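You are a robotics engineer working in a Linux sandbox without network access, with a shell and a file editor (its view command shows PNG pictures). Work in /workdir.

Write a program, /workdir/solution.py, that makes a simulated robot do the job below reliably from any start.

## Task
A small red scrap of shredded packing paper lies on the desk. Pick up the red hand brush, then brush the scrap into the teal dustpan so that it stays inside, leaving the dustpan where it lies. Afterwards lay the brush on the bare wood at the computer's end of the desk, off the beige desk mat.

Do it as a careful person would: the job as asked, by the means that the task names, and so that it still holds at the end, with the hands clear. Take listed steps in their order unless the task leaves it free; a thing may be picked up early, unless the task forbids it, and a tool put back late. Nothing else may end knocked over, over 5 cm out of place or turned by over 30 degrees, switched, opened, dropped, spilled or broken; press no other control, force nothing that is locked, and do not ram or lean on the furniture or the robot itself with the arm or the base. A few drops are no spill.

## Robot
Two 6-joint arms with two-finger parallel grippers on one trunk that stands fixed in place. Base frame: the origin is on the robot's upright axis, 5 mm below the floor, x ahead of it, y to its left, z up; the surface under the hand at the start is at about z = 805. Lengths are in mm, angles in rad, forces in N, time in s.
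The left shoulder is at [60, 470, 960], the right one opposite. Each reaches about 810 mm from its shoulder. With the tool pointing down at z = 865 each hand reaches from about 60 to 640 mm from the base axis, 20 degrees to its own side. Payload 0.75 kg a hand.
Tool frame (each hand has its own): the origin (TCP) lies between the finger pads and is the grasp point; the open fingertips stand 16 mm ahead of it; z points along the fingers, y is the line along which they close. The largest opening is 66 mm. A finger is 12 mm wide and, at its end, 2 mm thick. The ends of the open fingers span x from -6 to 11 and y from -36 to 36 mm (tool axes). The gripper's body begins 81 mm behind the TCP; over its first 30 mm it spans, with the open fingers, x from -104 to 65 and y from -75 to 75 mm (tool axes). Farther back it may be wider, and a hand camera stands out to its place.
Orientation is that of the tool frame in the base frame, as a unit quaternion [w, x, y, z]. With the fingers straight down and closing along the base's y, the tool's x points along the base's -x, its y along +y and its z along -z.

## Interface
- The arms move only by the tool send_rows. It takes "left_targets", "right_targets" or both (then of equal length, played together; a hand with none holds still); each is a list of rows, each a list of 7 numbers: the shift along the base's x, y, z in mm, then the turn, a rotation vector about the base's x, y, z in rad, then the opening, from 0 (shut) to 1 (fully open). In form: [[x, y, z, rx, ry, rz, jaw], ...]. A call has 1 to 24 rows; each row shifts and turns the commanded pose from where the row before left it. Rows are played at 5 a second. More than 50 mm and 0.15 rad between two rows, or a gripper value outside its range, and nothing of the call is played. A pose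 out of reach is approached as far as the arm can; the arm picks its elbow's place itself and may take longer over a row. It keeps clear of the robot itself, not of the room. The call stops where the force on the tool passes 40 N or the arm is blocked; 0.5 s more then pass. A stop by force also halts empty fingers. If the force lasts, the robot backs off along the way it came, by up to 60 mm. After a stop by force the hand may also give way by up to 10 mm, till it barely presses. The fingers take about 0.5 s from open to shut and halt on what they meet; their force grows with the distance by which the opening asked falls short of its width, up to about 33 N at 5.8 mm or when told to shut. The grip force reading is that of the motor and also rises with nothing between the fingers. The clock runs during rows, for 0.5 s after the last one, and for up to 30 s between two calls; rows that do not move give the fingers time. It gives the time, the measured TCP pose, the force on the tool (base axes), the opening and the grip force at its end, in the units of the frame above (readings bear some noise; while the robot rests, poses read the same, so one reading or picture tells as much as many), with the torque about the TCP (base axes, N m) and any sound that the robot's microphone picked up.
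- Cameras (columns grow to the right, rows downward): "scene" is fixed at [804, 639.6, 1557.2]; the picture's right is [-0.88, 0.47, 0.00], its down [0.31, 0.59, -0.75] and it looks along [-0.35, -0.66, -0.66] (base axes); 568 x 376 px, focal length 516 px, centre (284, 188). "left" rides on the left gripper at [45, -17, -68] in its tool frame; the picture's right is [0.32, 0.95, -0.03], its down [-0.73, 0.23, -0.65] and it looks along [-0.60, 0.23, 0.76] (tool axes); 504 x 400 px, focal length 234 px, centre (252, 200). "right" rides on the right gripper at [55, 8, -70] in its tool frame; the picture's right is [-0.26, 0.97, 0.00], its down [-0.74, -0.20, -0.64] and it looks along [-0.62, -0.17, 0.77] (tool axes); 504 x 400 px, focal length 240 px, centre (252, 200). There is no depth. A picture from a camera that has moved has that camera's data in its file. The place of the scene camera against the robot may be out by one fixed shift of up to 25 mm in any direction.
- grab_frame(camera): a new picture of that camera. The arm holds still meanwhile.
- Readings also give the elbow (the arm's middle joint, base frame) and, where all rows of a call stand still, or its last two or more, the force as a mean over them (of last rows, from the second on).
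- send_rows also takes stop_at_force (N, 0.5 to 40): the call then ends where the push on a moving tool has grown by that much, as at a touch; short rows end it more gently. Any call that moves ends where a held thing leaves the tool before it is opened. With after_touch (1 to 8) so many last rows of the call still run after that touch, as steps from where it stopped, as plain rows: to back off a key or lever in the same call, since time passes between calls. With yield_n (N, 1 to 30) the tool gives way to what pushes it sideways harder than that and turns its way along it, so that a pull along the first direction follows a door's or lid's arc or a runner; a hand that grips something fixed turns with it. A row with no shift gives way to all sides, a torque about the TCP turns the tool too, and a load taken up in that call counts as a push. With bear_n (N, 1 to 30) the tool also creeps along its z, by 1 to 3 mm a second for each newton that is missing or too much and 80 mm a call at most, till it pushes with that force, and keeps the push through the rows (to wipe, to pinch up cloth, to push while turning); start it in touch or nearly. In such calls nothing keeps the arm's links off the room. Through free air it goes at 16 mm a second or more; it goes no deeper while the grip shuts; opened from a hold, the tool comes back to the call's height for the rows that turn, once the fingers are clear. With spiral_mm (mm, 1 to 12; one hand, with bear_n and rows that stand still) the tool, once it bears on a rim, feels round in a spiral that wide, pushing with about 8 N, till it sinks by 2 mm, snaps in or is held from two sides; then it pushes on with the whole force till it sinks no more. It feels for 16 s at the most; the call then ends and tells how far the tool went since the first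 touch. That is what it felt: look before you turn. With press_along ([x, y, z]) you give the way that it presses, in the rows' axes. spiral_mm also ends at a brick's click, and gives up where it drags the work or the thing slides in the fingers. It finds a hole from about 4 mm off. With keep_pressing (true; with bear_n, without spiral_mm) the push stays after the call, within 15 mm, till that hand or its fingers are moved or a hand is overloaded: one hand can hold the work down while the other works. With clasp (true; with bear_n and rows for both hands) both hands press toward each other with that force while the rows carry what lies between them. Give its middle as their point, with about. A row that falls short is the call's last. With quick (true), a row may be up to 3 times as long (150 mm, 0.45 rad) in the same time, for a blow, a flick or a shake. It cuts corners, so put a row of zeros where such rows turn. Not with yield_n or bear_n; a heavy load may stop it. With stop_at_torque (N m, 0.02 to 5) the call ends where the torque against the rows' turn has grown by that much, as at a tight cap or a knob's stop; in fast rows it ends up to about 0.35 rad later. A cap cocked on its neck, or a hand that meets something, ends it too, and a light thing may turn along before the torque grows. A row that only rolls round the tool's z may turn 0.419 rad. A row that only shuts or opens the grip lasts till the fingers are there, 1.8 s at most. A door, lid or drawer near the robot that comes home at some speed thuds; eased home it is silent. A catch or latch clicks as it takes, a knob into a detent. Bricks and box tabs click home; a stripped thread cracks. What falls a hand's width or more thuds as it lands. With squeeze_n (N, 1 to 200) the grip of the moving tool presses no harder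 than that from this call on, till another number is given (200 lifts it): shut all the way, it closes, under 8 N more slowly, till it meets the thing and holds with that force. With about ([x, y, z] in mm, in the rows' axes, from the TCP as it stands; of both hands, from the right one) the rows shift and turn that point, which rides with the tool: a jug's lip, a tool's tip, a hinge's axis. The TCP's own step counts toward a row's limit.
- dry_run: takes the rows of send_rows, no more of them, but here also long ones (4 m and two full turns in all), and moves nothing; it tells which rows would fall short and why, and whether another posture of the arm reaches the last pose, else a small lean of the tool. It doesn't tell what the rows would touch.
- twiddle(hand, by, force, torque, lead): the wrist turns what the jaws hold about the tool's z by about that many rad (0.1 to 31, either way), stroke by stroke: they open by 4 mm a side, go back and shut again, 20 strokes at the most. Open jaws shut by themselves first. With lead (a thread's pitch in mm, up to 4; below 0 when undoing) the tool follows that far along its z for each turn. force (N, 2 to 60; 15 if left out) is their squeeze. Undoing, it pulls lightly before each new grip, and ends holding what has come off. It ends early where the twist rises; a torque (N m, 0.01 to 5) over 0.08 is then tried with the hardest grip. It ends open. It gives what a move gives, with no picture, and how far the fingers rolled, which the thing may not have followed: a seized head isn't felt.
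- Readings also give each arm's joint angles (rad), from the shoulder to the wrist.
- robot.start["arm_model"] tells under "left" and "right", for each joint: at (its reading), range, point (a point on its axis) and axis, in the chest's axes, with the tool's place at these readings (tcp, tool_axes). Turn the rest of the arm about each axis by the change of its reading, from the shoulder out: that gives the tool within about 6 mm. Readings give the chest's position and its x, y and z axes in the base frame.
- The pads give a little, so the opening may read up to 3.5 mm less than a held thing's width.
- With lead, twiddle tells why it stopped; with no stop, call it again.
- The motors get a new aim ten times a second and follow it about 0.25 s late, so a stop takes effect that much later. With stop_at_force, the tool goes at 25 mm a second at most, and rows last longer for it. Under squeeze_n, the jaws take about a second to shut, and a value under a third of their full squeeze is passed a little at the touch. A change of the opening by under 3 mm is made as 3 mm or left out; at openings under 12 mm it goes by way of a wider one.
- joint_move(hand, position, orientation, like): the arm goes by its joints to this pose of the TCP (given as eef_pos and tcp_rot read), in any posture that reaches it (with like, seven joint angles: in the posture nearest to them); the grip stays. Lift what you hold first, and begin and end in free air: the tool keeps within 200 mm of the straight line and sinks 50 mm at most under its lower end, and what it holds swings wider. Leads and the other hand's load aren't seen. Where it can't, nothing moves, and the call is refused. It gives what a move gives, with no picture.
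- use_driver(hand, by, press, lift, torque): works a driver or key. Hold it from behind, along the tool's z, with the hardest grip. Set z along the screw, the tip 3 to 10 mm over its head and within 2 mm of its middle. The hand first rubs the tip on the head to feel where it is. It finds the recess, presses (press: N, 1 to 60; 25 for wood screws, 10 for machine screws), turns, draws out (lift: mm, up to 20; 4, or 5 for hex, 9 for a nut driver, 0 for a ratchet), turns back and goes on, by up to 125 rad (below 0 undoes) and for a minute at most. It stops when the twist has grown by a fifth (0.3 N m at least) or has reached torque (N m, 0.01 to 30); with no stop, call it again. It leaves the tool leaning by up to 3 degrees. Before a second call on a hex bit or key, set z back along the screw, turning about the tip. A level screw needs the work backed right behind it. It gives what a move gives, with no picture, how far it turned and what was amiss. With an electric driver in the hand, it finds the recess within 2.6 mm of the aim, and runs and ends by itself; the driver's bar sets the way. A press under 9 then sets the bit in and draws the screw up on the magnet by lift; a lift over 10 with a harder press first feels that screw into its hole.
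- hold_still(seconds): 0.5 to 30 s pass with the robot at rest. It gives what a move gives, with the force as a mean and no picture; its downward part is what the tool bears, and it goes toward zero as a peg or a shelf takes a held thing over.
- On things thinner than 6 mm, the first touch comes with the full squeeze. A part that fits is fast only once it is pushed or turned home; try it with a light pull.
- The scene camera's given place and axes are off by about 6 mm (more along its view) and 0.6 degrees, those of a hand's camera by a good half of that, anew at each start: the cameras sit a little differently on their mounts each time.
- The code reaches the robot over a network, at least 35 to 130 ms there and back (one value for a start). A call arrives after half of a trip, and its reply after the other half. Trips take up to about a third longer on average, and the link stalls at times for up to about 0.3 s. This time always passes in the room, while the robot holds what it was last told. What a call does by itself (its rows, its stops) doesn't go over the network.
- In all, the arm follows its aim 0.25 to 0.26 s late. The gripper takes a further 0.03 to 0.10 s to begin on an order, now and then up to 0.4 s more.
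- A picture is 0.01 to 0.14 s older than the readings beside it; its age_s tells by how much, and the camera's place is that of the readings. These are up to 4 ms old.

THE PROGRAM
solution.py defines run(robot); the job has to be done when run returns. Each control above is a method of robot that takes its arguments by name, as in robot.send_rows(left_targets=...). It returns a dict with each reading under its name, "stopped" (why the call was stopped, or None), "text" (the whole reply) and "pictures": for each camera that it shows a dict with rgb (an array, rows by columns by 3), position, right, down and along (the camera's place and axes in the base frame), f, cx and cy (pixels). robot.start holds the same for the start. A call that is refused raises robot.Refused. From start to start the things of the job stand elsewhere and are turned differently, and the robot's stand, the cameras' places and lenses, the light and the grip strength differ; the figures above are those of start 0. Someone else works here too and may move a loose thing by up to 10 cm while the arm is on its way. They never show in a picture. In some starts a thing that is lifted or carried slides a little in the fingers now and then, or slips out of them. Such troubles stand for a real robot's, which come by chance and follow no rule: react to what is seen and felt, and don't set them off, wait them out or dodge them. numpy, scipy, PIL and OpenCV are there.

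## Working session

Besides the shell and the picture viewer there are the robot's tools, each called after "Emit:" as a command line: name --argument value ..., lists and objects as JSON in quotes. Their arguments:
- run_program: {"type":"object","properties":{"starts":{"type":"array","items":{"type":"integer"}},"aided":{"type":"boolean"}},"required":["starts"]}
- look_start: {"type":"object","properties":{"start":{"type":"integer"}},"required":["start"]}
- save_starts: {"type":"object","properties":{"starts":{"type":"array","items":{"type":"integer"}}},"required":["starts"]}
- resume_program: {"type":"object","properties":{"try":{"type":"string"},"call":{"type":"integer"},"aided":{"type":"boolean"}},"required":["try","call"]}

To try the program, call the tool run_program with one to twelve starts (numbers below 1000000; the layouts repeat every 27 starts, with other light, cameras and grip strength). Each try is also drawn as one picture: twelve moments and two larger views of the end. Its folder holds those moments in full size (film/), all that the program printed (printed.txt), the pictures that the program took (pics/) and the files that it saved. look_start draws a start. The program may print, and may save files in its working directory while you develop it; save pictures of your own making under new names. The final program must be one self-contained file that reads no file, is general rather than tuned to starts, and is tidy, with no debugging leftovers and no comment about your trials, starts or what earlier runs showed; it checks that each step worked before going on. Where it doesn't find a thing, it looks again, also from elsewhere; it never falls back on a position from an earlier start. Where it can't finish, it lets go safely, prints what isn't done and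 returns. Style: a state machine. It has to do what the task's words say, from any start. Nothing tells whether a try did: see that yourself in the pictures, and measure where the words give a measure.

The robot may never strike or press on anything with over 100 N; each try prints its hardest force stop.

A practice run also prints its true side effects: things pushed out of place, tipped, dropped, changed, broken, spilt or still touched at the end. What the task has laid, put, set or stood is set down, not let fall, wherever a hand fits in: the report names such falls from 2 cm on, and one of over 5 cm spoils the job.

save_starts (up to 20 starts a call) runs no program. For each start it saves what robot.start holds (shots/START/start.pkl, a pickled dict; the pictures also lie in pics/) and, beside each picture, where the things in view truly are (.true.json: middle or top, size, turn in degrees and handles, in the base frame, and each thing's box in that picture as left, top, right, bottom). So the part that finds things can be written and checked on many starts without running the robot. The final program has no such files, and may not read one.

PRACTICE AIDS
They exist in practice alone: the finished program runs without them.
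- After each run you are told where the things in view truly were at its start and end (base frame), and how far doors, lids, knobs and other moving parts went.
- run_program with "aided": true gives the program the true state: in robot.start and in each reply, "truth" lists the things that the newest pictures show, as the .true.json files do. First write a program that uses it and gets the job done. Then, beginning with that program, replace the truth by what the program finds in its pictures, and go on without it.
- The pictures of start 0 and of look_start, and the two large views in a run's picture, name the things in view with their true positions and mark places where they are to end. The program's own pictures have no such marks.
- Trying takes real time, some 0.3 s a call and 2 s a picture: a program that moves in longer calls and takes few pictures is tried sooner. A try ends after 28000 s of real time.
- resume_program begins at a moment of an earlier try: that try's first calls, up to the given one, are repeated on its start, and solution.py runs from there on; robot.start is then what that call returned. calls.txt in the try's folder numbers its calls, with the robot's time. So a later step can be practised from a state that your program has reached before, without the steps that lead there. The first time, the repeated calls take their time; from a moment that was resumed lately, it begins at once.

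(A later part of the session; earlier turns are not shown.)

```bash
cd /workdir && sed -n 1,330p src/50_job.py
```

```text
# ---------------------------------------------------------------- the job

@dataclass
class Grip:
    place: tuple    # of the TCP in the brush's frame
    tilt: float     # of the tool
    widths: tuple   # between which the opening lies when the grip holds


class Job:
    """The state machine. Each state is a method that returns the next one."""

    HEAD = Grip((-105, 0, 55), 10, (30, 40))
    HANDLE = Grip((-252, 0, 70), 25, (16, 26))
    ROUND = [(130, 0), (-70, 0), (-40, -170), (-40, 170), (150, -190), (150, 190), (330, -130), (330, 130)]

    def __init__(self, robot):
        self.robot = robot
        self.arms = {hand: Arm(robot, hand) for hand in ("left", "right")}
        self.left = self.arms["left"]
        self.world = World(self.arms)
        self.planner = Planner(self.world)
        self.views = [View(hand, robot.start["pictures"][hand], self.arms) for hand in self.arms]
        self.mounts = {view.hand: view.mount for view in self.views}
        self.scrap = self.stroke = self.legs = self.planned_for = None
        self.recent = []    # the views since the brush last moved
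        self.lifted = self.swept = self.laid = False
        self.strokes_left, self.troubles_left = 25, 8
        for view in self.views:
            self.world.learn(view)

    # -- moving

    def tool(self, hand):
        return self.world.tool(hand, self.arms[hand].aim)

    def joint_path(self, hand, poses, speed=35):
        """The joint angles, row by row, that lead a tool through poses, or None where they are out of reach.

        A wrist that rolls fast lags and leaves its way, so the hand with the brush takes more rows for that.
        """
        arm, offset = self.arms[hand], self.world[hand]
        pose, joints, path = self.tool(hand), arm.aim + offset, []
        for goal in poses:
            step = difference(goal, pose)
            rows = max(np.abs(step[:3]).max() / speed, np.abs(step[3:]).max() / 0.12)
            if arm.jaw < 1:
                rows = max(rows, np.abs(arm.inverse(arm.within_reach(goal), joints)[0] - joints).max() / (0.1 if speed <= 30 else 0.2))
            for part in np.linspace(0, step, int(rows) + 2)[1:]:
                joints, miss = arm.inverse(arm.within_reach(advance(pose, part)), joints)
                if miss > 3:
                    return None
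                path.append(joints - offset)
            pose = goal
        return path

    def move(self, hand, poses, speed=35):
        """Move a tool through poses. An open hand whose wrist would meet its stop turns the other way round."""
        arm, path = self.arms[hand], self.joint_path(hand, poses, speed)
        if not path and arm.jaw == 1:
            path = self.joint_path(hand, [frame(arm.home[:3, :3], (self.tool(hand) + poses[0])[:3, 3] / 2), *poses], speed)
        if not path:
            raise Trouble(f"a pose is out of the {hand} arm's reach")
        arm.follow(path)

    def settle(self, hand, pose, speed=20):
        """Bring a tool closely to a pose."""
        for _ in range(4):
            self.move(hand, [pose], speed)
            if length(difference(pose, self.world.tool(hand, self.arms[hand].joints))[:3]) < 3:
                break

    def lift_to(self, height):
        """Raise the left tool to at least a height over the desk."""
        tool = self.tool("left")
        self.move("left", [raised(tool, max(self.world.desk + height - tool[2, 3], 0))], 20)

    def holds(self, grip):
        return grip.widths[0] < self.left.width < grip.widths[1]

    def grasp(self, grip):
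        """Close the left hand on the standing brush, looking again on the way down."""
        def pose():
            return self.world.pose("brush") @ frame(attitude(0, -grip.tilt) @ DOWN, grip.place)

        for _ in range(4):
            expected = pose()
            self.move("left", [raised(expected, 70)])
            if "brush" not in self.look("left"):
                raise Trouble("the brush is not where it was")
            if length(difference(pose(), expected)[:3]) < 12:
                break
        self.laid = False
        self.settle("left", pose())
        self.left.set_jaw(0)
        if not self.holds(grip):
            raise Trouble("the fingers missed the brush")

    def release(self):
        if self.world.held:
            self.world.reset("brush", [*self.stance()[:3], 0])
            self.world.held = False
        for width in self.left.width + np.array([6, 12, 20, 60]):
            self.left.set_jaw(min(width / 66, 1))
        self.world.loosen("brush", [8, 8, 3, 1])
        self.lift_to(135)

    def stance(self):
        pose = self.world.held_brush(self.left.aim) if self.world.held else self.world.pose("brush")
        heading, lean, pitch = Rotation.from_matrix(pose[:3, :3]).as_euler("ZXY", degrees=True)
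        return np.r_[pose[:2, 3], heading, pitch, lean]

    def drag(self, stances, speed=35):
        legs = [between(start, end, [60, 60, 12, 12, 12])[1:] for start, end in zip([self.stance(), *stances], stances)]
        self.recent = []
        self.move("left", [self.planner.hand(stance) for stance in np.vstack(legs)], speed)
        if not self.holds(self.HANDLE):
            raise Trouble("the brush has slipped")

    def travel(self, goal, *further):
        """Drag the brush to a stance, and on through further ones, while the right hand keeps out of its way."""
        if self.planner.trapped(self.stance(), goal):
            self.leave_pan()
        path = [*self.planner.transfer(self.stance(), goal, self.scrap), *further]
        self.watch(self.scrap.place, path)
        self.drag(path)

    def steadied_drag(self, touch, legs, speed):
        """Drag the brush while the right fingertips stand on the dustpan's floor and keep it where it lies."""
        press = np.r_[3 * direction(bearing(self.arms["right"].shoulder - touch[:3, 3])), -12, 0, 0, 0]
        try:
            self.move("right", [raised(touch, 170), raised(touch, 30)])
            self.settle("right", raised(touch, 12))
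            self.move("right", [advance(touch, press)], 8)
            for leg in legs:
                self.drag(leg, speed)
        finally:
            self.world.loosen("pan", [4, 4, 1])
            self.move("right", [raised(touch, 200)])

    def leave_pan(self):
        """Draw the brush out over the side wall."""
        stances = self.planner.over_wall(self.scrap)
        self.travel(stances[0])
        self.steadied_drag(self.planner.steadying(self.scrap, stances)[1], [stances[1:]], 7)
        self.confirm("pan")

    def swing_on_heel(self):
        """Press the handle down, which lifts the tip, and swing the tip off whatever lies under it."""
        now = self.stance()
        heel = now[:2] - 150 * direction(now[2])
        swung = min((np.r_[heel + 150 * direction(now[2] + turn), now[2] + turn, 0, 0] for turn in (22, -22)),
                    key=lambda stance: self.planner.risk(stance[:2], stance[2:]))
        self.drag([np.r_[now[:3], -2.5, 0], np.r_[swung[:3], -2.5, 0], np.r_[swung[:3], 5, 0]], 15)

    def stand_brush(self, stance):
        """Ease the brush down onto all its bristles, rub them straight and let go."""
        level = np.r_[stance[:3], 1.2, 0]
        self.drag([np.r_[stance[:3], -1, 0], *[level - np.r_[12 * direction(stance[2]), 0, 0, 0], level] * 2], 8)
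        self.settle("left", self.planner.hand(level), 6)
        self.release()

    # -- looking

    def look(self, hand):
        """Take a picture and learn from it. Gives the things that it shows."""
        view = View(hand, self.robot.grab_frame(camera=hand)["pictures"][hand], self.arms)
        self.world.learn(view)
        self.recent.append(view)
        self.views.append(view)
        del self.views[6:-10]
        return view.things

    def look_at(self, hand, place, heading, height=235):
        """Look at a place of the desk, as steeply as the arm's reach allows."""
        rotations = attitude(heading, np.arange(10, -40, -2)) @ DOWN
        poses = aimed(rotations, self.mounts[hand], np.r_[place[:2], self.world.desk], height)
        reach = self.arms[hand].rooms(poses[:, :3, 3], poses[:, :3, 2])[0]
        self.move(hand, [poses[np.minimum(reach, 25).argmax()]])
        return self.look(hand)

    def locate(self, hand, thing):
        """Look over that hand's side of the desk until a thing has been found."""
        side = 1 if hand == "left" else -1
        for ahead, aside, heading in ((460, 130, 0), (420, 220, 10), (520, 170, 20), (400, 120, 30)):
            if thing not in self.world.known:
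                self.look_at(hand, [ahead, side * aside], -side * heading, 270)
        if thing not in self.world.known:
            raise Trouble(f"the {thing} is not in sight")

    def watch(self, place, stances=(), shunned=()):
        """Bring the right camera to where it sees a place and is out of the way of the brush's next stances."""
        tools = [self.tool("left"), *map(self.planner.hand, stances)]
        stance = stances[-1] if len(stances) else self.stance()
        for pose in self.planner.viewpoints(place, self.mounts["right"], stance, tools, shunned):
            if np.allclose(pose, self.tool("right")):
                return
            if self.joint_path("right", [pose]):
                self.move("right", [pose])
                return
        raise Trouble("the right arm reaches no viewpoint")

    def glance(self, place):
        """Look at a place from where no picture has been taken since the brush last moved."""
        self.watch(place, shunned=[self.world.camera(view)[:3, 3] for view in self.recent])
        self.look("right")

    def confirm(self, thing):
        """Make sure that a picture has shown a thing since the brush last moved."""
        spot = {"brush": [-60, 0, 0], "pan": [120, 0, 0]}[thing]
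        for tries_left in reversed(range(5)):
            if any(thing in view.things for view in self.recent):
                return
            if tries_left:
                self.glance(apply(self.world.pose(thing), spot)[:2])
        raise Trouble(f"the {thing} is not where it should be")

    def signs(self, speck):
        """How many things speak for a speck being the scrap: its looks, its place and a second line of sight."""
        expected = self.scrap and length(between(*self.suspects()[:2], 10) - speck.place).min() < 45
        twice = any(length(other.place - speck.place) < 12 and length(other.lens - speck.lens) > 40
                    for view in self.recent for other in view.specks)
        return sum(map(bool, (speck.plain, expected, twice)))

    def sighting(self):
        """The best sure sight of the scrap since the brush last moved, or None."""
        def merit(speck):
            return (2 * self.signs(speck) + 4 * speck.plain + 3 * speck.contrast - abs(length(speck.half) - 12) / 2
                    - length(speck.lens[:2] - speck.place) / 150)

        return max((speck for view in self.recent for speck in view.specks if self.signs(speck) > 1), key=merit, default=None)

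    def spot_scrap(self, places):
        """Look at places until the scrap has surely been seen, and again at doubtful specks. Gives it, or None."""
        for place in places:
            if self.sighting():
                break
            self.glance(place)
            doubtful = [speck for speck in self.recent[-1].specks if self.signs(speck)]
            if doubtful and not self.sighting():
                self.glance(max(doubtful, key=lambda speck: speck.contrast).place)
        return self.sighting()

    def search_scrap(self):
        """Look at all that looked like the scrap, and then all round the dustpan."""
        hints = [speck.place for view in self.recent for speck in view.specks if speck.plain][:2]
        scrap = self.spot_scrap(hints + [place for place in self.world.from_pan(self.ROUND) if self.world.wood_room(place) > -30])
        if not scrap:
            raise Trouble("the scrap is not in sight")
        return scrap

    def suspects(self):
        """Where the last stroke may have left the scrap."""
        origin = self.stroke.scrap if self.stroke else self.scrap.place
        return np.array([self.scrap.place, origin, (origin + self.scrap.place) / 2, self.scrap.place])

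    def expect_scrap(self, stance):
        """Take it that the stroke has brought the scrap along as far as a stance."""
        self.scrap = Scrap(self.stroke.target + (stance - self.stroke.end)[:2], self.scrap.half)

    def left_behind(self):
        """Whether the scrap is seen well away from where the stroke should have brought it."""
        scrap = self.spot_scrap([self.stroke.scrap] if self.world.floor(self.stroke.target) else [])
        if scrap and length(scrap.place - self.scrap.place) > 35:
            self.scrap = scrap
        return self.scrap is scrap

    def note(self, scrap):
        """Take in where the scrap lies. While there are strokes left, it has to lie well inside the dustpan."""
        depth, across = self.world.in_pan(scrap.place)
        least, widest = (56, 118) if not self.strokes_left else (68, 100) if self.swept else (76, 96)
        self.scrap, self.swept = scrap, least < depth < 205 and abs(across) < widest

    # -- states

    def survey(self):
        """Find the brush, the dustpan, the borders of the bare wood and the scrap."""
        world = self.world
        self.locate("left", "brush")
        self.look_at("left", apply(world.pose("brush"), [-140, 0, 0]), -20)
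        self.locate("right", "pan")
        middle = world.from_pan([105, 0])
        self.look_at("right", middle + [-130, 60], 45)
        self.look_at("right", middle + [90, 60], 20)
        self.look_at("left", apply(world.pose("brush"), [-60, 0, 0]), -85)
        others = [([-180, 30], 60), ([-100, 0], 20), ([130, 40], 35)]
        while not world.map_desk(self.views):
            if not others:
                raise Trouble("the borders of the bare wood are not in sight")
            offset, heading = others.pop()
            self.look_at("right", middle + offset, heading, 270)
        self.recent = list(self.views)
        for view in self.recent:
            view.specks = world.specks(view)
        self.note(self.search_scrap())
        return self.pick_up

    def pick_up(self):
        """Lift the brush by its head and stand it clear of the dustpan, ready for the working grip."""
        self.grasp(self.HEAD)
        brush, tool = self.world.pose("brush"), self.tool("left")
        shift = -brush[:3, 0] * np.clip(self.world.mat.room(brush[:2, 3]) - 55, 0, 40)
        goal = advance(tool, np.r_[shift, 0, 0, 0])
        self.move("left", [raised(tool, 30), raised(goal, 30)], 15)
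        self.lifted = self.holds(self.HEAD)
        if not self.lifted:
            raise Trouble("the brush has slipped")
        self.settle("left", goal, 8)
        self.world["brush"][:2] += shift[:2]
        self.release()
        return self.take_handle

    def take_handle(self):
        """Take the brush by the end of its handle and tip it onto its front bristles."""
        self.grasp(self.HANDLE)
        tcp = (np.linalg.inv(self.world.pose("brush")) @ self.world.tool("left", self.left.joints))[:3, 3]
        self.world.reset("grip", [tcp[0], 0, tcp[2]])
        self.world.held = True
        self.drag([np.r_[self.stance()[:3], 10, 0]], 15)
        return self.find_scrap

    def find_scrap(self):
        """See where the scrap lies now. Swept round the corner, it may lie hidden behind the top of the ramp."""
        if not self.spot_scrap(self.suspects()):
            self.look("left")
        self.confirm("pan")
        self.confirm("brush")
        return self.decide if self.sighting() or self.stroke and self.stroke.lead_in else self.peek
```

```bash
cd /workdir && sed -n 331,800p src/50_job.py
```

```text
    def peek(self):
        """Raise the handle and look under the brush."""
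        steep = np.r_[self.stance()[:3], 28, 0]
        if self.planner.risk(steep[:2], steep[2:]) > 3:
            return self.uncover
        self.watch(self.scrap.place, [steep])
        self.drag([steep], 20)
        scrap = self.spot_scrap([steep[:2] - 25 * direction(steep[2])] * 2 + [self.world.from_pan([170, 0])])
        return self.decide if scrap else self.uncover

    def uncover(self):
        """Take the brush aside. Look along the last stroke, under the brush, and all round the dustpan."""
        aside = self.planner.aside(self.stance(), self.suspects(), self.tool("right")[:3, 3])
        self.travel(np.r_[aside[:3], 8, 0])
        self.swing_on_heel()
        self.spot_scrap([*self.suspects(), aside[:2], aside[:2]])
        self.search_scrap()
        self.confirm("pan")
        return self.decide

    def decide(self):
        """Judge the last stroke and the grip."""
        self.note(self.sighting() or self.scrap)
        if self.stroke and length(self.scrap.place - self.stroke.target) > 25:
            self.planner.failures.append((self.scrap.place, self.stroke))
        self.stroke = None
        self.world.map_desk(self.views)
        self.strokes_left = max(self.strokes_left - 1, 0)
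        if self.swept or not self.strokes_left:
            return self.lay_down
        if (np.abs(self.world["grip"] - self.HANDLE.place) > [16, 8, 10]).any():
            return self.regrip
        return self.approach

    def approach(self):
        """Plan the next stroke and bring the brush to its start."""
        self.stroke = stroke = self.planner.route(self.scrap)[1][0]
        if stroke.risk > 40:
            print("The scrap lies where the brush cannot safely get at it.")
            self.strokes_left = 0
            return self.lay_down
        self.planned_for = self.world.lip()
        first = [*stroke.lead_in, stroke.start][0]
        self.travel(first, *self.planner.straightening(first))
        return self.aim

    def aim(self):
        """Look once more, and go on only if all still lies as planned."""
        scrap = self.spot_scrap([self.scrap.place])
        if scrap and not scrap.plain and length(scrap.place - self.scrap.place) > 7:
            self.glance(scrap.place)
            scrap = self.sighting()
        scrap = scrap if scrap and scrap.plain else self.scrap
        self.confirm("brush")
        shift = np.r_[scrap.place - self.scrap.place, 0, 0, 0]
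        self.scrap = scrap
        if length(shift) > 10 or length(self.world.lip() - self.planned_for).max() > 8:
            self.stroke = None
            return self.find_scrap
        self.legs = self.planner.legs(self.stroke, shift)
        if self.stroke.lead_in:
            return self.sweep_round
        return self.push_in if pan_floor(self.world.in_pan(self.stroke.target)) else self.sweep

    def sweep_round(self):
        """Sweep the scrap round the corner of a dustpan that faces away and up its ramp, steadied if the right hand has room."""
        stances = np.vstack(self.legs)
        risk, touch = self.planner.steadying(self.scrap, stances)
        if risk < 6:
            self.steadied_drag(touch, self.legs, 30)
        else:
            self.watch(self.stroke.target, stances)
            self.drag(stances, 20)
        self.expect_scrap(self.stroke.end)
        return self.find_scrap

    def push_in(self):
        """Push the scrap up the ramp while the right hand steadies the dustpan, and on to its target if that hand has room."""
        for count in (len(self.legs), max(len(self.legs) - 1, 2)):
            stances = np.vstack(self.legs[:count])
            risk, touch = self.planner.steadying(self.scrap, stances)
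            if risk < (4 if self.world.faces_away else 2):
                self.steadied_drag(touch, [stances], 30)
                self.expect_scrap(stances[-1])
                self.legs = self.legs[count:]
                if not self.legs:
                    return self.withdraw
                return self.find_scrap if self.left_behind() else self.sweep
        return self.ease_in

    def ease_in(self):
        """Where the right hand cannot steady the dustpan, push the scrap up the ramp only as long as that stays put."""
        start, *climb, rest = self.legs
        lip = self.world.lip()
        self.watch(self.stroke.target, np.vstack([start, *climb]))
        self.drag(start)
        for leg in climb:
            self.drag(leg, 30)
            self.expect_scrap(leg[-1])
            self.world.loosen("pan", [4, 4, 1])
            self.look("right")
            if length(self.world.lip() - lip).max() > 7:
                self.stroke.end = leg[-1]
                return self.withdraw
        self.legs = [rest]
        return self.find_scrap if climb and self.left_behind() else self.sweep

    def sweep(self):
        """Push the scrap to its target."""
        self.watch(self.stroke.target, np.vstack([*self.legs, self.planner.withdrawal(self.stroke)]))
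        self.expect_scrap(self.stroke.end)
        for leg in self.legs:
            self.drag(leg, 20 if self.world.floor(self.stroke.target) else 30)
        self.look("right")
        return self.withdraw

    def withdraw(self):
        """Take the brush back off the scrap, unless that is seen to have stayed behind."""
        if not self.left_behind():
            stances = self.planner.withdrawal(self.stroke)
            self.watch(self.scrap.place, stances)
            self.drag(stances, 20)
        return self.find_scrap

    def regrip(self):
        """Stand the brush, which has slid in the fingers, on open wood."""
        aside = self.planner.aside(self.stance(), self.scrap.place[None], self.tool("right")[:3, 3])
        self.travel(np.r_[aside[:3], 3, 0])
        self.stand_brush(aside)
        return self.take_handle

    def lay_down(self):
        """Stand the brush on the bare wood, once a picture has shown the place to be still clear."""
        rest, lip = self.planner.resting_place(), self.world.lip()
        self.travel(np.r_[rest[:3], 3, 0])
        self.confirm("brush")
        self.confirm("pan")
        if length(self.world.lip() - lip).max() > 12:
            raise Trouble("the dustpan has moved")
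        self.stand_brush(rest)
        return self.inspect

    def inspect(self):
        """With the hands clear, see that the brush is on the wood and the scrap in the dustpan."""
        seen = self.look("left")
        self.lift_to(205)
        if "brush" not in seen | self.look("left"):
            raise Trouble("the brush does not stand where it was laid")
        self.laid = self.world.wood_room(apply(self.world.pose("brush"), SPINE)).min() > 12
        self.note(self.spot_scrap([self.scrap.place] * 3) or self.search_scrap())
        if not (self.laid and (self.swept or not self.strokes_left)):
            raise Trouble("the job does not hold yet")
        return None

    def recover(self):
        """After trouble, go on from what the fingers feel and the cameras show."""
        if self.world.held and self.holds(self.HANDLE):
            self.world.loosen("grip", [6, 1, 4])
            self.lift_to(120)
            return self.find_scrap
        self.let_go()
        if not self.scrap:
            return self.survey
        if "brush" not in self.look("left"):
            self.world.known.discard("brush")
            self.watch(self.world.pose("brush")[:2, 3])
            self.look("right")
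            self.move("right", [self.arms["right"].home])
            self.locate("left", "brush")
        self.watch(self.scrap.place, [self.stance()])
        return self.take_handle if self.lifted else self.pick_up

    def let_go(self):
        """Lower whatever is still in the fingers to the desk, open them and lift the hand clear."""
        if self.left.jaw < 1:
            if self.left.width > 8 and self.world.held:
                self.move("left", [self.planner.hand(np.r_[self.stance()[:3], 0, 0])], 10)
            elif self.left.width > 8:
                self.move("left", [raised(self.tool("left"), self.world.desk + 60 - self.tool("left")[2, 3])], 10)
            self.release()
        self.lift_to(190)

    def after_trouble(self):
        """The state that follows a failed one: recover while there is patience, then wind up."""
        self.troubles_left -= 1
        if self.troubles_left > 0:
            return self.recover
        if self.troubles_left == 0 and self.world.held and self.holds(self.HANDLE):
            return self.lay_down
        return self.let_go if self.troubles_left > -3 else None


def run(robot):
    job = Job(robot)
    state = job.survey
    while state:
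        try:
            state = state()
        except (Trouble, robot.Refused) as trouble:
            print(f"Trouble in {state.__name__}: {trouble}")
            state = job.after_trouble()
    if not job.swept:
        print("Not done: the scrap is not in the dustpan.")
    if not job.laid:
        print("Not done: the brush has not been seen to lie on the bare wood.")
```

```bash
cd /workdir && sed -n 236,310p src/40_plan.py
```

```text
    def behind_pan(self, places):
        """Whether places lie along the lip of a dustpan that faces away, or just short of its left corner."""
        depth, across = np.moveaxis(self.world.in_pan(places), -1, 0)
        return self.world.faces_away & (depth > -42) & (depth < 4) & (across > -172) & (across < 70)

    def round_corner(self, scrap):
        """The stroke for a scrap behind the dustpan, where there is no room to set the brush down.

        The side of the bristles pushes the scrap past the corner. The tip runs on along the lip
        while the brush turns about the low end of the wall, and then sweeps to the top of the ramp.
        """
        world = self.world

        def stance(depth, across, angle, pitch, lean):
            return np.r_[world.from_pan([depth, across]), wrap(world["pan"][2] + 90 + angle), pitch, lean]

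        def reach(across, angle, lean):
            return self.hand_risks(*np.split(stance(-26, across, angle, 3, lean), [2])).min()

        def strain(choice):
            return reach(last, *choice) / 2 + max(choice[0] - 20, 0) ** 2 / 50 + (choice[1] - 22) / 8

        def angle_at(across):
            return np.interp(across, [-155, -121, -107, -89, -66, -42], [most, 76, 58, 42, 30, 18])

        rear, front = sorted(world.in_pan(scrap.place + [scrap.half, -scrap.half]), key=lambda end: end[1])
        first, last = min(rear[1] - 26, -160), max(rear[1] + 38, -41)
        most = min(range(76, 90, 3), key=lambda angle: reach(-145, angle, 22) - angle / 12)
        least, lean = min(itertools.product(range(18, 50), (22, 29)), key=strain)
        wanted = min(rear[0] - 4, front[0] + 4) - 4 - 15 * np.cos(np.radians(np.clip(angle_at(rear[1] - 15), least, 76)))
        limit = 11 - world.box_room(world.from_pan([0, rear[1]]), yielding=True)
        depths = np.maximum([min(wanted, -27), -28], limit)
        way = [stance(np.interp(across, rear[1] + [30, 90], depths), across, max(angle_at(across), least),
                      3, np.interp(across, [-89, -57], [22, lean])) for across in [first, -155, *between(-121, last - 16, 17)]]
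        cramped = max(3 - world.box_room(self.placed(way[0][:2], way[0][2:], STOCK)).min(), 0)
        start, end = stance(-24, last, least, 3, lean), stance(37, last + 26, max(least, 26), 9, 20)
        # A scrap that points inward turns crosswise as it is pushed, and must still clear the corner.
        swing = np.interp(front[0] - rear[0], [6, 12, 25], [0, 13, 0]) * np.clip((-122 - front[1]) / 10, 0, 1)
        short = [depth for depth, across in np.linspace(rear, front, 9) if across < -121]
        risk = (1 + strain((least, lean)) + self.distrust(scrap, start, -88) + hazard(wanted - limit + 6) + max(-36 - wanted, 0) / 10
                + hazard(-1 - swing - max(short, default=-50)) + hazard(world.mat.room(way[0]) - 97) * (cramped > 3))
        stroke = Stroke(scrap.place, world.from_pan([58, last + 7]), start, end, -88, end[2], risk)
        stroke.lead_in = [way[0] - np.r_[cramped * direction(way[0][2]), 0, 0, 0], *way]
        stroke.lead_out = [stance(30, last + 23, max(least + 4, 28), 20, 8), stance(23, last + 20, 50, 30, 0)]
        return stroke

    def route(self, scrap):
        """The cheapest chain of strokes that ends in the dustpan, with its cost."""
        nodes, (depth, across) = self.world.from_pan(STATIONS), STATIONS.T
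        goals = (depth > 80) & (depth <= self.DEPTH) & (np.abs(across) < 80)
        shallow = np.where(goals, (self.DEPTH - depth) / 40 + self.world.faces_away * (depth < 90) + (across / 60) ** 2, pan_floor(STATIONS) > 0)
        ways = np.array([self.scrap_costs(start, nodes) + shallow for start in [*nodes, scrap.place]])
        to_go = np.where(goals, 0, np.where(self.behind_pan(nodes), 4.5, np.inf))
        for _ in range(8):
            to_go = np.minimum(to_go, (ways[:-1] + 0.8 + to_go).min(1))
        at_least = np.maximum(to_go, self.at_least)
        settled, queue, count = np.full((len(nodes), 2), np.inf), [(0, 0, 0, -1, 0, [])], itertools.count(1)
        while queue:
            _, _, cost, node, badly, chain = heapq.heappop(queue)
            if chain:
                if goals[node]:
                    self.at_least = np.maximum(self.at_least, cost - settled[:, 0] - 1)
                    return cost, chain
                if settled[node, :badly + 1].min() < np.inf:
                    continue
                settled[node, badly] = cost
                scrap = Scrap(nodes[node], 12 * direction(chain[-1].lie))
            if self.behind_pan(scrap.place):
                stroke = self.round_corner(scrap)
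                total = cost + 1.5 + stroke.risk
                heapq.heappush(queue, (total, next(count), total, length(nodes - stroke.target).argmin(), 0, chain + [stroke]))
            outlook = np.where(settled[:, 0] < np.inf, np.inf, ways[node] + to_go)
            useful = np.flatnonzero(outlook < outlook.min() + 7)
            for k, badly, stroke in self.strokes(scrap, nodes[useful]) if len(useful) else ():
```

```bash
cd /workdir && cat src/30_world.py
```

```text
# ---------------------------------------------------------------- what is known

def pan_floor(local):
    """The height of the dustpan's ramp and floor at points of its own frame."""
    depth, across = local[..., 0], local[..., 1]
    return np.where(depth < 45, depth * 0.17, 5.0) * ((depth > 0) & (depth < 215) & (np.abs(across) < 122))


def crosses_lip(before, after):
    return (before[..., 0] < 4) & (after[..., 0] > 4) & (np.abs(after[..., 1]) < 122)


def pan_room(local, height):
    """How far points are from the dustpan's walls and handle, or how deep in them. Height above them counts double."""
    depth, across, height = (np.asarray(part, np.float32) for part in (local[..., 0], np.abs(local[..., 1]), height))
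    room = np.inf
    for first, last, inner, outer, top in ((0, 215, 119, 123, np.clip(0.29 * depth + 1, 2, 48)),
                                           (196, 215, 0, 123, 48), (206, 342, 0, 12, 62)):
        beside = np.sqrt((depth - np.clip(depth, first, last)) ** 2 + (across - np.clip(across, inner, outer)) ** 2)
        room = np.minimum(room, np.where((beside < 5) & (height < top), height - top, np.maximum(beside, 2 * (height - top))))
    return room


@dataclass
class Edge:
    """A straight border of the bare wood."""

    inward: np.ndarray
    offset: float

    def room(self, points):
        return points[..., :2] @ self.inward - self.offset

    def opposite(self, distance):
        return Edge(-self.inward, -self.offset - distance)


@dataclass
class WoodMap:
    """How much like bare wood the desk looks round a place, in cells of 2 mm."""

    middle: np.ndarray
    wood: np.ndarray

    def edge(self, heading, nearest, farthest, span):
        """The clearest border that faces one way at some distance from the middle, after the length of it that is seen."""
        inward, along = direction([heading, heading + 90])
        offsets = np.arange(-farthest - 8, -nearest + 8, 1.0)
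        points = offsets[:, None, None] * inward + np.arange(*span, 3.0)[:, None] * along
        strip = ndimage.correlate1d(View.sample(self.wood, points / 2 + len(self.wood) // 2), np.ones(7) / 7, axis=0)
        support = 3 * np.nansum(strip[8:] - strip[:-8], 1)
        return support.max(), Edge(inward, self.middle @ inward + offsets[4 + support.argmax()])


@dataclass
class Scrap:
    place: np.ndarray
    half: np.ndarray    # from its middle to one end
    contrast: float = 0.0
    lens: np.ndarray = None     # from where it was seen

    @property
    def plain(self):
        """Whether it was seen whole and beyond doubt."""
        return length(self.half) > 9 and self.contrast > 0.23

    def extent(self, way):
        return np.abs(way @ self.half) + 2.5


class World:
    """A Kalman filter over the errors of arms and cameras and the places of things."""

    SPREADS = {
        "left": [0.02, 0.012, 0.012, 0.04, 0.04, 0.03], "left camera": [3.5] * 3 + [0.006] * 3,
        "right": [0.02, 0.012, 0.012, 0.04, 0.04, 0.03], "right camera": [3.5] * 3 + [0.006] * 3,
        "shake": [0.7] * 3 + [0.002] * 3,       # of a single picture
        "desk": [12],                           # height
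        "pan": [30, 30, 10],                    # x, y, heading
        "brush": [30, 30, 10, 1.5],             # x, y, heading, height over the desk
        "grip": [4, 1, 3],                      # the TCP in the brush's frame
        "rise": [3],                            # of the held brush's tip over the desk
    }
    WOOD_WIDTH = 435    # from the mat to the end of the desk
    WOOD_DEPTH = 509    # from the desk's front edge to the leg of the shelf
    OVERHANG = 35       # of the shelf

    def __init__(self, arms):
        self.arms = arms
        ends = np.cumsum([len(spread) for spread in self.SPREADS.values()])
        self.index = {name: slice(end - len(spread), end) for (name, spread), end in zip(self.SPREADS.items(), ends)}
        self.state, self.covariance = np.zeros(ends[-1]), np.zeros((ends[-1], ends[-1]))
        for name in self.SPREADS:
            self.reset(name, 0)
        self.reset("desk", 802)
        self.known = set()
        self.held = False
        self.front = self.mat = self.back = self.end = self.box = self.flank = None

    def __getitem__(self, name):
        return self.state[self.index[name]]

    def reset(self, name, value):
        block = self.index[name]
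        self.state[block] = value
        self.covariance[block] = self.covariance[:, block] = 0
        self.loosen(name, self.SPREADS[name])

    def loosen(self, name, spread):
        self.covariance[self.index[name], self.index[name]] += np.diag(np.square(spread))

    @property
    def desk(self):
        return self["desk"][0]

    def tool(self, hand, joints):
        return self.arms[hand].forward(joints + self[hand])

    def camera(self, view):
        tool = self.tool(view.hand, view.joints[view.hand])
        return tool @ view.mount @ nudge(self[view.hand + " camera"] + self["shake"])

    def in_pan(self, points):
        x, y, heading = self["pan"]
        (cosine, sine), ahead, left = direction(heading), points[..., 0] - x, points[..., 1] - y
        return np.stack([cosine * ahead + sine * left, cosine * left - sine * ahead], -1)

    def from_pan(self, local):
        x, y, heading = self["pan"]
        return np.asarray(local) @ direction([heading, heading + 90]) + [x, y]

    def lip(self):
        return self.from_pan([[0, -122], [0, 122]])

    def wood_room(self, points):
        return np.min([edge.room(points) for edge in (self.front, self.mat, self.back, self.end)], 0)

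    @property
    def faces_away(self):
        """Whether the dustpan opens toward the back of the desk."""
        return abs(wrap(self["pan"][2])) > 135

    def box_room(self, points, yielding=False):
        """How far points are from the box at the back and the shelf's leg. On the box's other side the wood goes on.

        The box is light. Where the brush rubs along it, it yields a few mm, as far as the wall behind it allows.
        """
        before, beside, back = self.box.room(points) - 3, self.flank.room(points), self.back.room(points)
        before = np.maximum(before, back + 12) if yielding else before
        room = np.where(np.minimum(before, beside) > 0, np.hypot(before, beside), np.maximum(before, beside))
        return np.min([room, back + 70, np.maximum(back, self.mat.room(points) - 90)], 0)

    def floor(self, points):
        return np.maximum(pan_floor(self.in_pan(points)), 3.0 * (self.mat.room(points) < 0))

    def plate_room(self, points):
        """How far points, given with their heights over the desk, are from the plate that carries the arms."""
        return np.maximum(points[..., 0] - 180, points[..., 2] + self.desk - 836)

    def held_brush(self, joints):
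        """The pose of the brush that hinges in the left hand with its tip on the desk."""
        tool = self.tool("left", joints)
        axes, lever = tool[:3, :3] @ DOWN, self["grip"]
        up = axes[2]
        cosine, sine = up[0] * lever[0] + up[2] * lever[2], up[0] * lever[2] - up[2] * lever[0]
        height = tool[2, 3] - self.desk - self["rise"][0] - up[1] * lever[1]
        swing = np.arctan2(sine, cosine) - np.arccos(np.clip(height / np.hypot(sine, cosine), -1, 1))
        rotation = axes @ attitude(0, np.degrees(swing))
        return frame(rotation, tool[:3, 3] - rotation @ lever)

    def rest_brush(self, joints):
        """Expect the held brush to rest on its tip, or on its heel if the handle is pressed down."""
        self.reset("rise", self.floor(self.held_brush(joints)[:2, 3]))
        heel = apply(self.held_brush(joints), [-150, 0, -1.5])
        sunk = self.desk + self.floor(heel) - heel[2]
        if sunk > -2:
            self["rise"][0] += 2.5 * max(sunk, 0)
            self.loosen("rise", [6])

    def pose(self, thing, view=None):
        if thing == "brush" and self.held:
            return self.held_brush(view.joints["left"] if view else self.arms["left"].joints)
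        x, y, heading, *height = self[thing]
        return frame(attitude(heading), [x, y, self.desk + sum(height)])

    def relative(self, thing, view):
        return np.linalg.inv(self.camera(view)) @ self.pose(thing, view)

    def measure(self, thing, view):
        """Fit a thing near its expected place. Gives the fit and the estimate that would follow."""
        pose = self.relative(thing, view)
        back = np.linalg.inv(pose)
        slope = np.zeros((6, len(self.state)))
        for k in range(len(self.state)):
            self.state[k] += 1e-4
            slope[:, k] = difference(back @ self.relative(thing, view), np.eye(4)) / 1e-4
            self.state[k] -= 1e-4
        wobble = [0.5, 0.5, 0.5, 0.02, 0.006, 0.004] if thing == "brush" else [0.5] * 3 + [0.002] * 3
        spread = slope @ self.covariance @ slope.T + np.diag(np.square(wobble))
        fit = view.fit(SHAPES[thing], pose, spread)
        gain = self.covariance @ slope.T @ np.linalg.inv(spread)
        learnt = spread - np.linalg.inv(np.linalg.inv(spread) + fit.information)
        return fit, (self.state + gain @ fit.step, self.covariance - gain @ learnt @ gain.T)

    def guesses(self, thing, view):
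        """Places on the desk at which a thing would best cover the patches of its colour."""
        shape, camera = SHAPES[thing], self.camera(view)
        mask, back = view.masks[shape[0][0]], np.linalg.inv(camera)
        worth = np.where(mask, 1.0, np.where(view.masks["dark"], -0.05, -0.7)).astype(np.float32)
        middle = np.vstack([part[1] for part in shape[:2]]).mean(0) * [0.6 if thing == "pan" else 0.8, 0, 0.8]
        _, _, stats, centres = cv2.connectedComponentsWithStats(mask.astype(np.uint8))
        places = view.on_plane(camera, centres, self.desk + middle[2])
        patches = [k for k in np.argsort(-stats[:, 4]) if k and stats[k, 4] > 200 and 200 < length(places[k]) < 850]
        ranked = []
        for k in patches[:2]:
            for heading in range(-180, 180, 15):
                rotation, tries = attitude(heading), []
                for shift in [(x, y, 0) for x in (-70, -35, 0, 35, 70) for y in ((-50, 0, 50) if thing == "pan" else (0,))]:
                    x, y = places[k] - (rotation @ (middle + shift))[:2]
                    cover = view.silhouette(shape, back @ frame(rotation, [x, y, self.desk]))
                    tries.append((float(np.vdot(worth, cover)), x, y, heading))
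                ranked.append(max(tries))
        return [guess[1:] for guess in sorted(ranked, reverse=True)[:6] if guess[0] > 0]

    def search(self, thing, view):
        """Look for a thing all over a picture. Gives the best sure fit, if any, and its estimate."""
        before, block, found = (self.state, self.covariance), self.index[thing], []
        last, guesses = self[thing][:3], self.guesses(thing, view)
        if guesses and thing in self.known:
            guesses += [last + [*70 * direction(way), 0] for way in range(0, 360, 60)] + [last]
        for guess in guesses:
            self.state, self.covariance = before[0].copy(), before[1].copy()
            self.reset(thing, guess if thing == "pan" else [*guess, 1.5])
            self[thing][:3] = self.measure(thing, view)[1][0][block][:3]
            fit, after = self.measure(thing, view)
            move = after[0][block][:3] - last
            near = thing in self.known and length(move[:2]) < 130 and abs(wrap(move[2])) < 35
            pinned = fit.hits >= 55 and np.diag(after[1])[block].max() < 5 ** 2
            if fit.good and fit.agreement > 0.85 and (fit.coverage > 0.4 or near and pinned):
                found.append((fit, after))
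        self.state, self.covariance = before
        return max(found, key=lambda entry: entry[0].hits, default=(None, None))

    def regain_grip(self, view):
        """Look for the held brush as if it had slid in the fingers. Gives the sure fit, if any, and its estimate."""
        before = self.covariance.copy()
        self.loosen("grip", [10, 1, 5])
        fit, after = self.measure("brush", view)
        self.covariance = before
        return (fit, after) if fit.good and fit.agreement > 0.85 and fit.hits > 80 else (None, None)

    def learn(self, view):
        """Take in a picture, and note in it what it shows."""
        self.reset("shake", 0)
        for hand in self.arms:
            self.loosen(hand, [0.0005] * 6)
        if self.held:
            self.rest_brush(view.joints["left"])
            self.loosen("grip", [0.7, 0.1, 0.4])
        for thing in ("brush", "pan"):
            if thing == "pan" and "brush" in self.known:
                view.hide(SHAPES["brush"] + TUFTS, self.relative("brush", view), ("teal", "dark"))
            fit, after = self.measure(thing, view) if thing in self.known else (None, None)
            good = fit is not None and fit.good
            if not (good and fit.agreement > 0.9 and fit.surprise < 4.5):
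                rival, elsewhere = self.regain_grip(view) if thing == "brush" and self.held else self.search(thing, view)
                if rival and (not good or rival.hits > 1.1 * fit.hits or rival.surprise < fit.surprise - 3):
                    good, after = True, elsewhere
            if good:
                self.state, self.covariance = after
                view.things.add(thing)
        self.known |= view.things
        if self.box:
            view.specks = self.specks(view)

    def wood_seen(self, view, places):
        """How much like bare wood places of the desk look in a picture, and which of them it shows."""
        back = np.linalg.inv(self.camera(view))
        hidden = np.any([*view.masks.values(), view.silhouette(SHAPES["pan"], self.relative("pan", view)),
                         view.silhouette(TUFTS, self.relative("brush", view))], 0)
        hidden = ndimage.binary_opening(hidden, np.ones((4, 4)))

        def at(image, points):
            spots = apply(back, np.concatenate([points, np.full(points.shape[:-1] + (1,), self.desk)], -1))
            return view.sample(image, view.project(spots)) * (spots[..., 2] > 50)

        ring = self.from_pan(direction(np.arange(0, 360, 2.0)) * [[[150]], [[170]], [[190]]] + [105, 0])
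        warmth, hue = view.red + view.yellow, view.red - view.yellow
        usable = (at(~hidden, ring) > 0.99) & (at(warmth, ring) > 0.2)
        if usable.sum() < 20:
            return np.zeros((3, *places.shape[:-1]))
        wood = np.clip((warmth / np.median(at(warmth, ring)[usable]) - 0.55) / 0.25, 0, 1)
        wood *= np.clip(2 - np.abs(hue - np.median(at(hue, ring)[usable])) / 0.07, 0, 1)
        return at(wood * ~hidden, places), at(~hidden, places), at(view.masks["dark"], places)

    def wood_map(self, views, middle, radius, dark_weight):
        """Dark patches may be a finger or may lie beyond the wood, so they have a weight of their own."""
        ticks = np.arange(-radius, radius + 1, 2.0)
        wood, shown, dark = np.sum([self.wood_seen(view, middle + np.stack(np.meshgrid(ticks, ticks), -1)) for view in views], 0)
        shown += dark_weight * dark
        return WoodMap(middle, np.where(shown > 0.1, np.minimum(1.5 * wood / np.maximum(shown, 0.1), 1), np.nan))

    def map_desk(self, views):
        """Find the borders of the bare wood from the desk's front edge and the mat's edge."""
        self.reset("shake", 0)
        wood = self.wood_map(views, self.from_pan([105, 0]), 450, 0.15)
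        corners = [(wood.edge(heading, 100, 420, (-120, 330)), wood.edge(heading - 90, 120, 420, (-250, 250)))
                   for heading in np.arange(-15, 15.1, 0.5)]
        front, mat = max(corners, key=lambda corner: corner[0][0] + corner[1][0])
        if front[0] < 90 or mat[0] < 70:
            return False
        self.front, self.mat = front[1], mat[1]
        self.back, self.end = self.front.opposite(self.WOOD_DEPTH), self.mat.opposite(self.WOOD_WIDTH)
        return self.find_box(views)

    def find_box(self, views):
        """Find the foot of the box at the back."""
        middle = np.linalg.solve([self.mat.inward, self.back.inward], [self.mat.offset + self.WOOD_WIDTH / 2, self.back.offset])
        wood = self.wood_map(views, middle, 200, 0)
        support, edge = max((wood.edge(bearing(self.back.inward) + skew, -60, 60, (-110, 110))
                             for skew in np.arange(-20, 20.1, 0.5)), key=lambda entry: entry[0])
        if support < 80:
            return False
        self.box = edge
        support, flank = wood.edge(bearing(edge.inward) + 90, -160, -40, edge.room(middle) + [4, 22])
        self.flank = flank if support > 13 else self.flank or Edge(flank.inward, 1000)
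        return True

    def specks(self, view):
        """The specks of a picture that are redder than all around them, have a scrap's shape and lie on the desk."""
        camera = self.camera(view)
        redness = cv2.GaussianBlur(view.red - 0.5 * np.maximum(view.yellow, 0), (0, 0), 0.9)
        dark_red = redness - 0.3 * cv2.GaussianBlur(np.log(view.rgb[..., 1] + 8), (0, 0), 0.9)
        excess = cv2.morphologyEx(dark_red, cv2.MORPH_TOPHAT, cv2.getStructuringElement(cv2.MORPH_ELLIPSE, (13, 13)))
        labels, _ = ndimage.label(excess > 0.11, np.ones((3, 3)))
        barred = cv2.dilate(view.silhouette(SHAPES["brush"], self.relative("brush", view)), np.ones((5, 5), np.uint8))
        barred |= view.silhouette(SHAPES["pan"][1:2], self.relative("pan", view))
        barred = np.pad(barred[4:-4, 4:-4], 4, constant_values=1)
        grey = view.masks["dark"] | (view.red + view.yellow < 0.1) & ~view.masks["teal"]
        found = []
        for label in np.flatnonzero(np.bincount(labels.ravel()) >= 14)[1:]:
            speck = labels == label
            pixels = np.argwhere(speck & (excess > 0.35 * excess[speck].max()))[:, ::-1]
            height = self.desk + 2 + self.floor(view.on_plane(camera, pixels.mean(0), self.desk + 3))
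            points = view.on_plane(camera, pixels, height)
            place = points.mean(0)
            on_desk = min(self.front.room(place) - 4, self.box_room(place) + 3, self.mat.room(place) + 120,
                          self.end.room(place) + 10) > 0
            if not on_desk or len(pixels) < 8 or barred[speck].mean() > 0.15:
                continue
            variances, axes = np.linalg.eigh(np.cov(points.T))
            width, size = np.sqrt(12 * np.abs(variances))
            distance = cv2.distanceTransform((~speck).astype(np.uint8), cv2.DIST_L2, 3)
            ring = (distance > 2) & (distance < 5)
            stand_out = np.mean([image[speck].max() - np.percentile(image[ring], 90) for image in (redness, dark_red)])
            contrast = stand_out / (0.8 - min(np.median(redness[ring]), 0.1))
            # The ramp is the only grey ground; elsewhere a speck in grey is a slit in one of the hands.
            on_ramp = (np.abs(self.in_pan(place) - [22, 0]) < [32, 125]).all()
            if max(14, 1.6 * width) < size < 36 and contrast > 0.2 and (on_ramp or grey[ring].mean() < 0.6):
                found.append(Scrap(place, axes[:, 1] * size / 2, contrast, camera[:3, 3]))
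        return found
```

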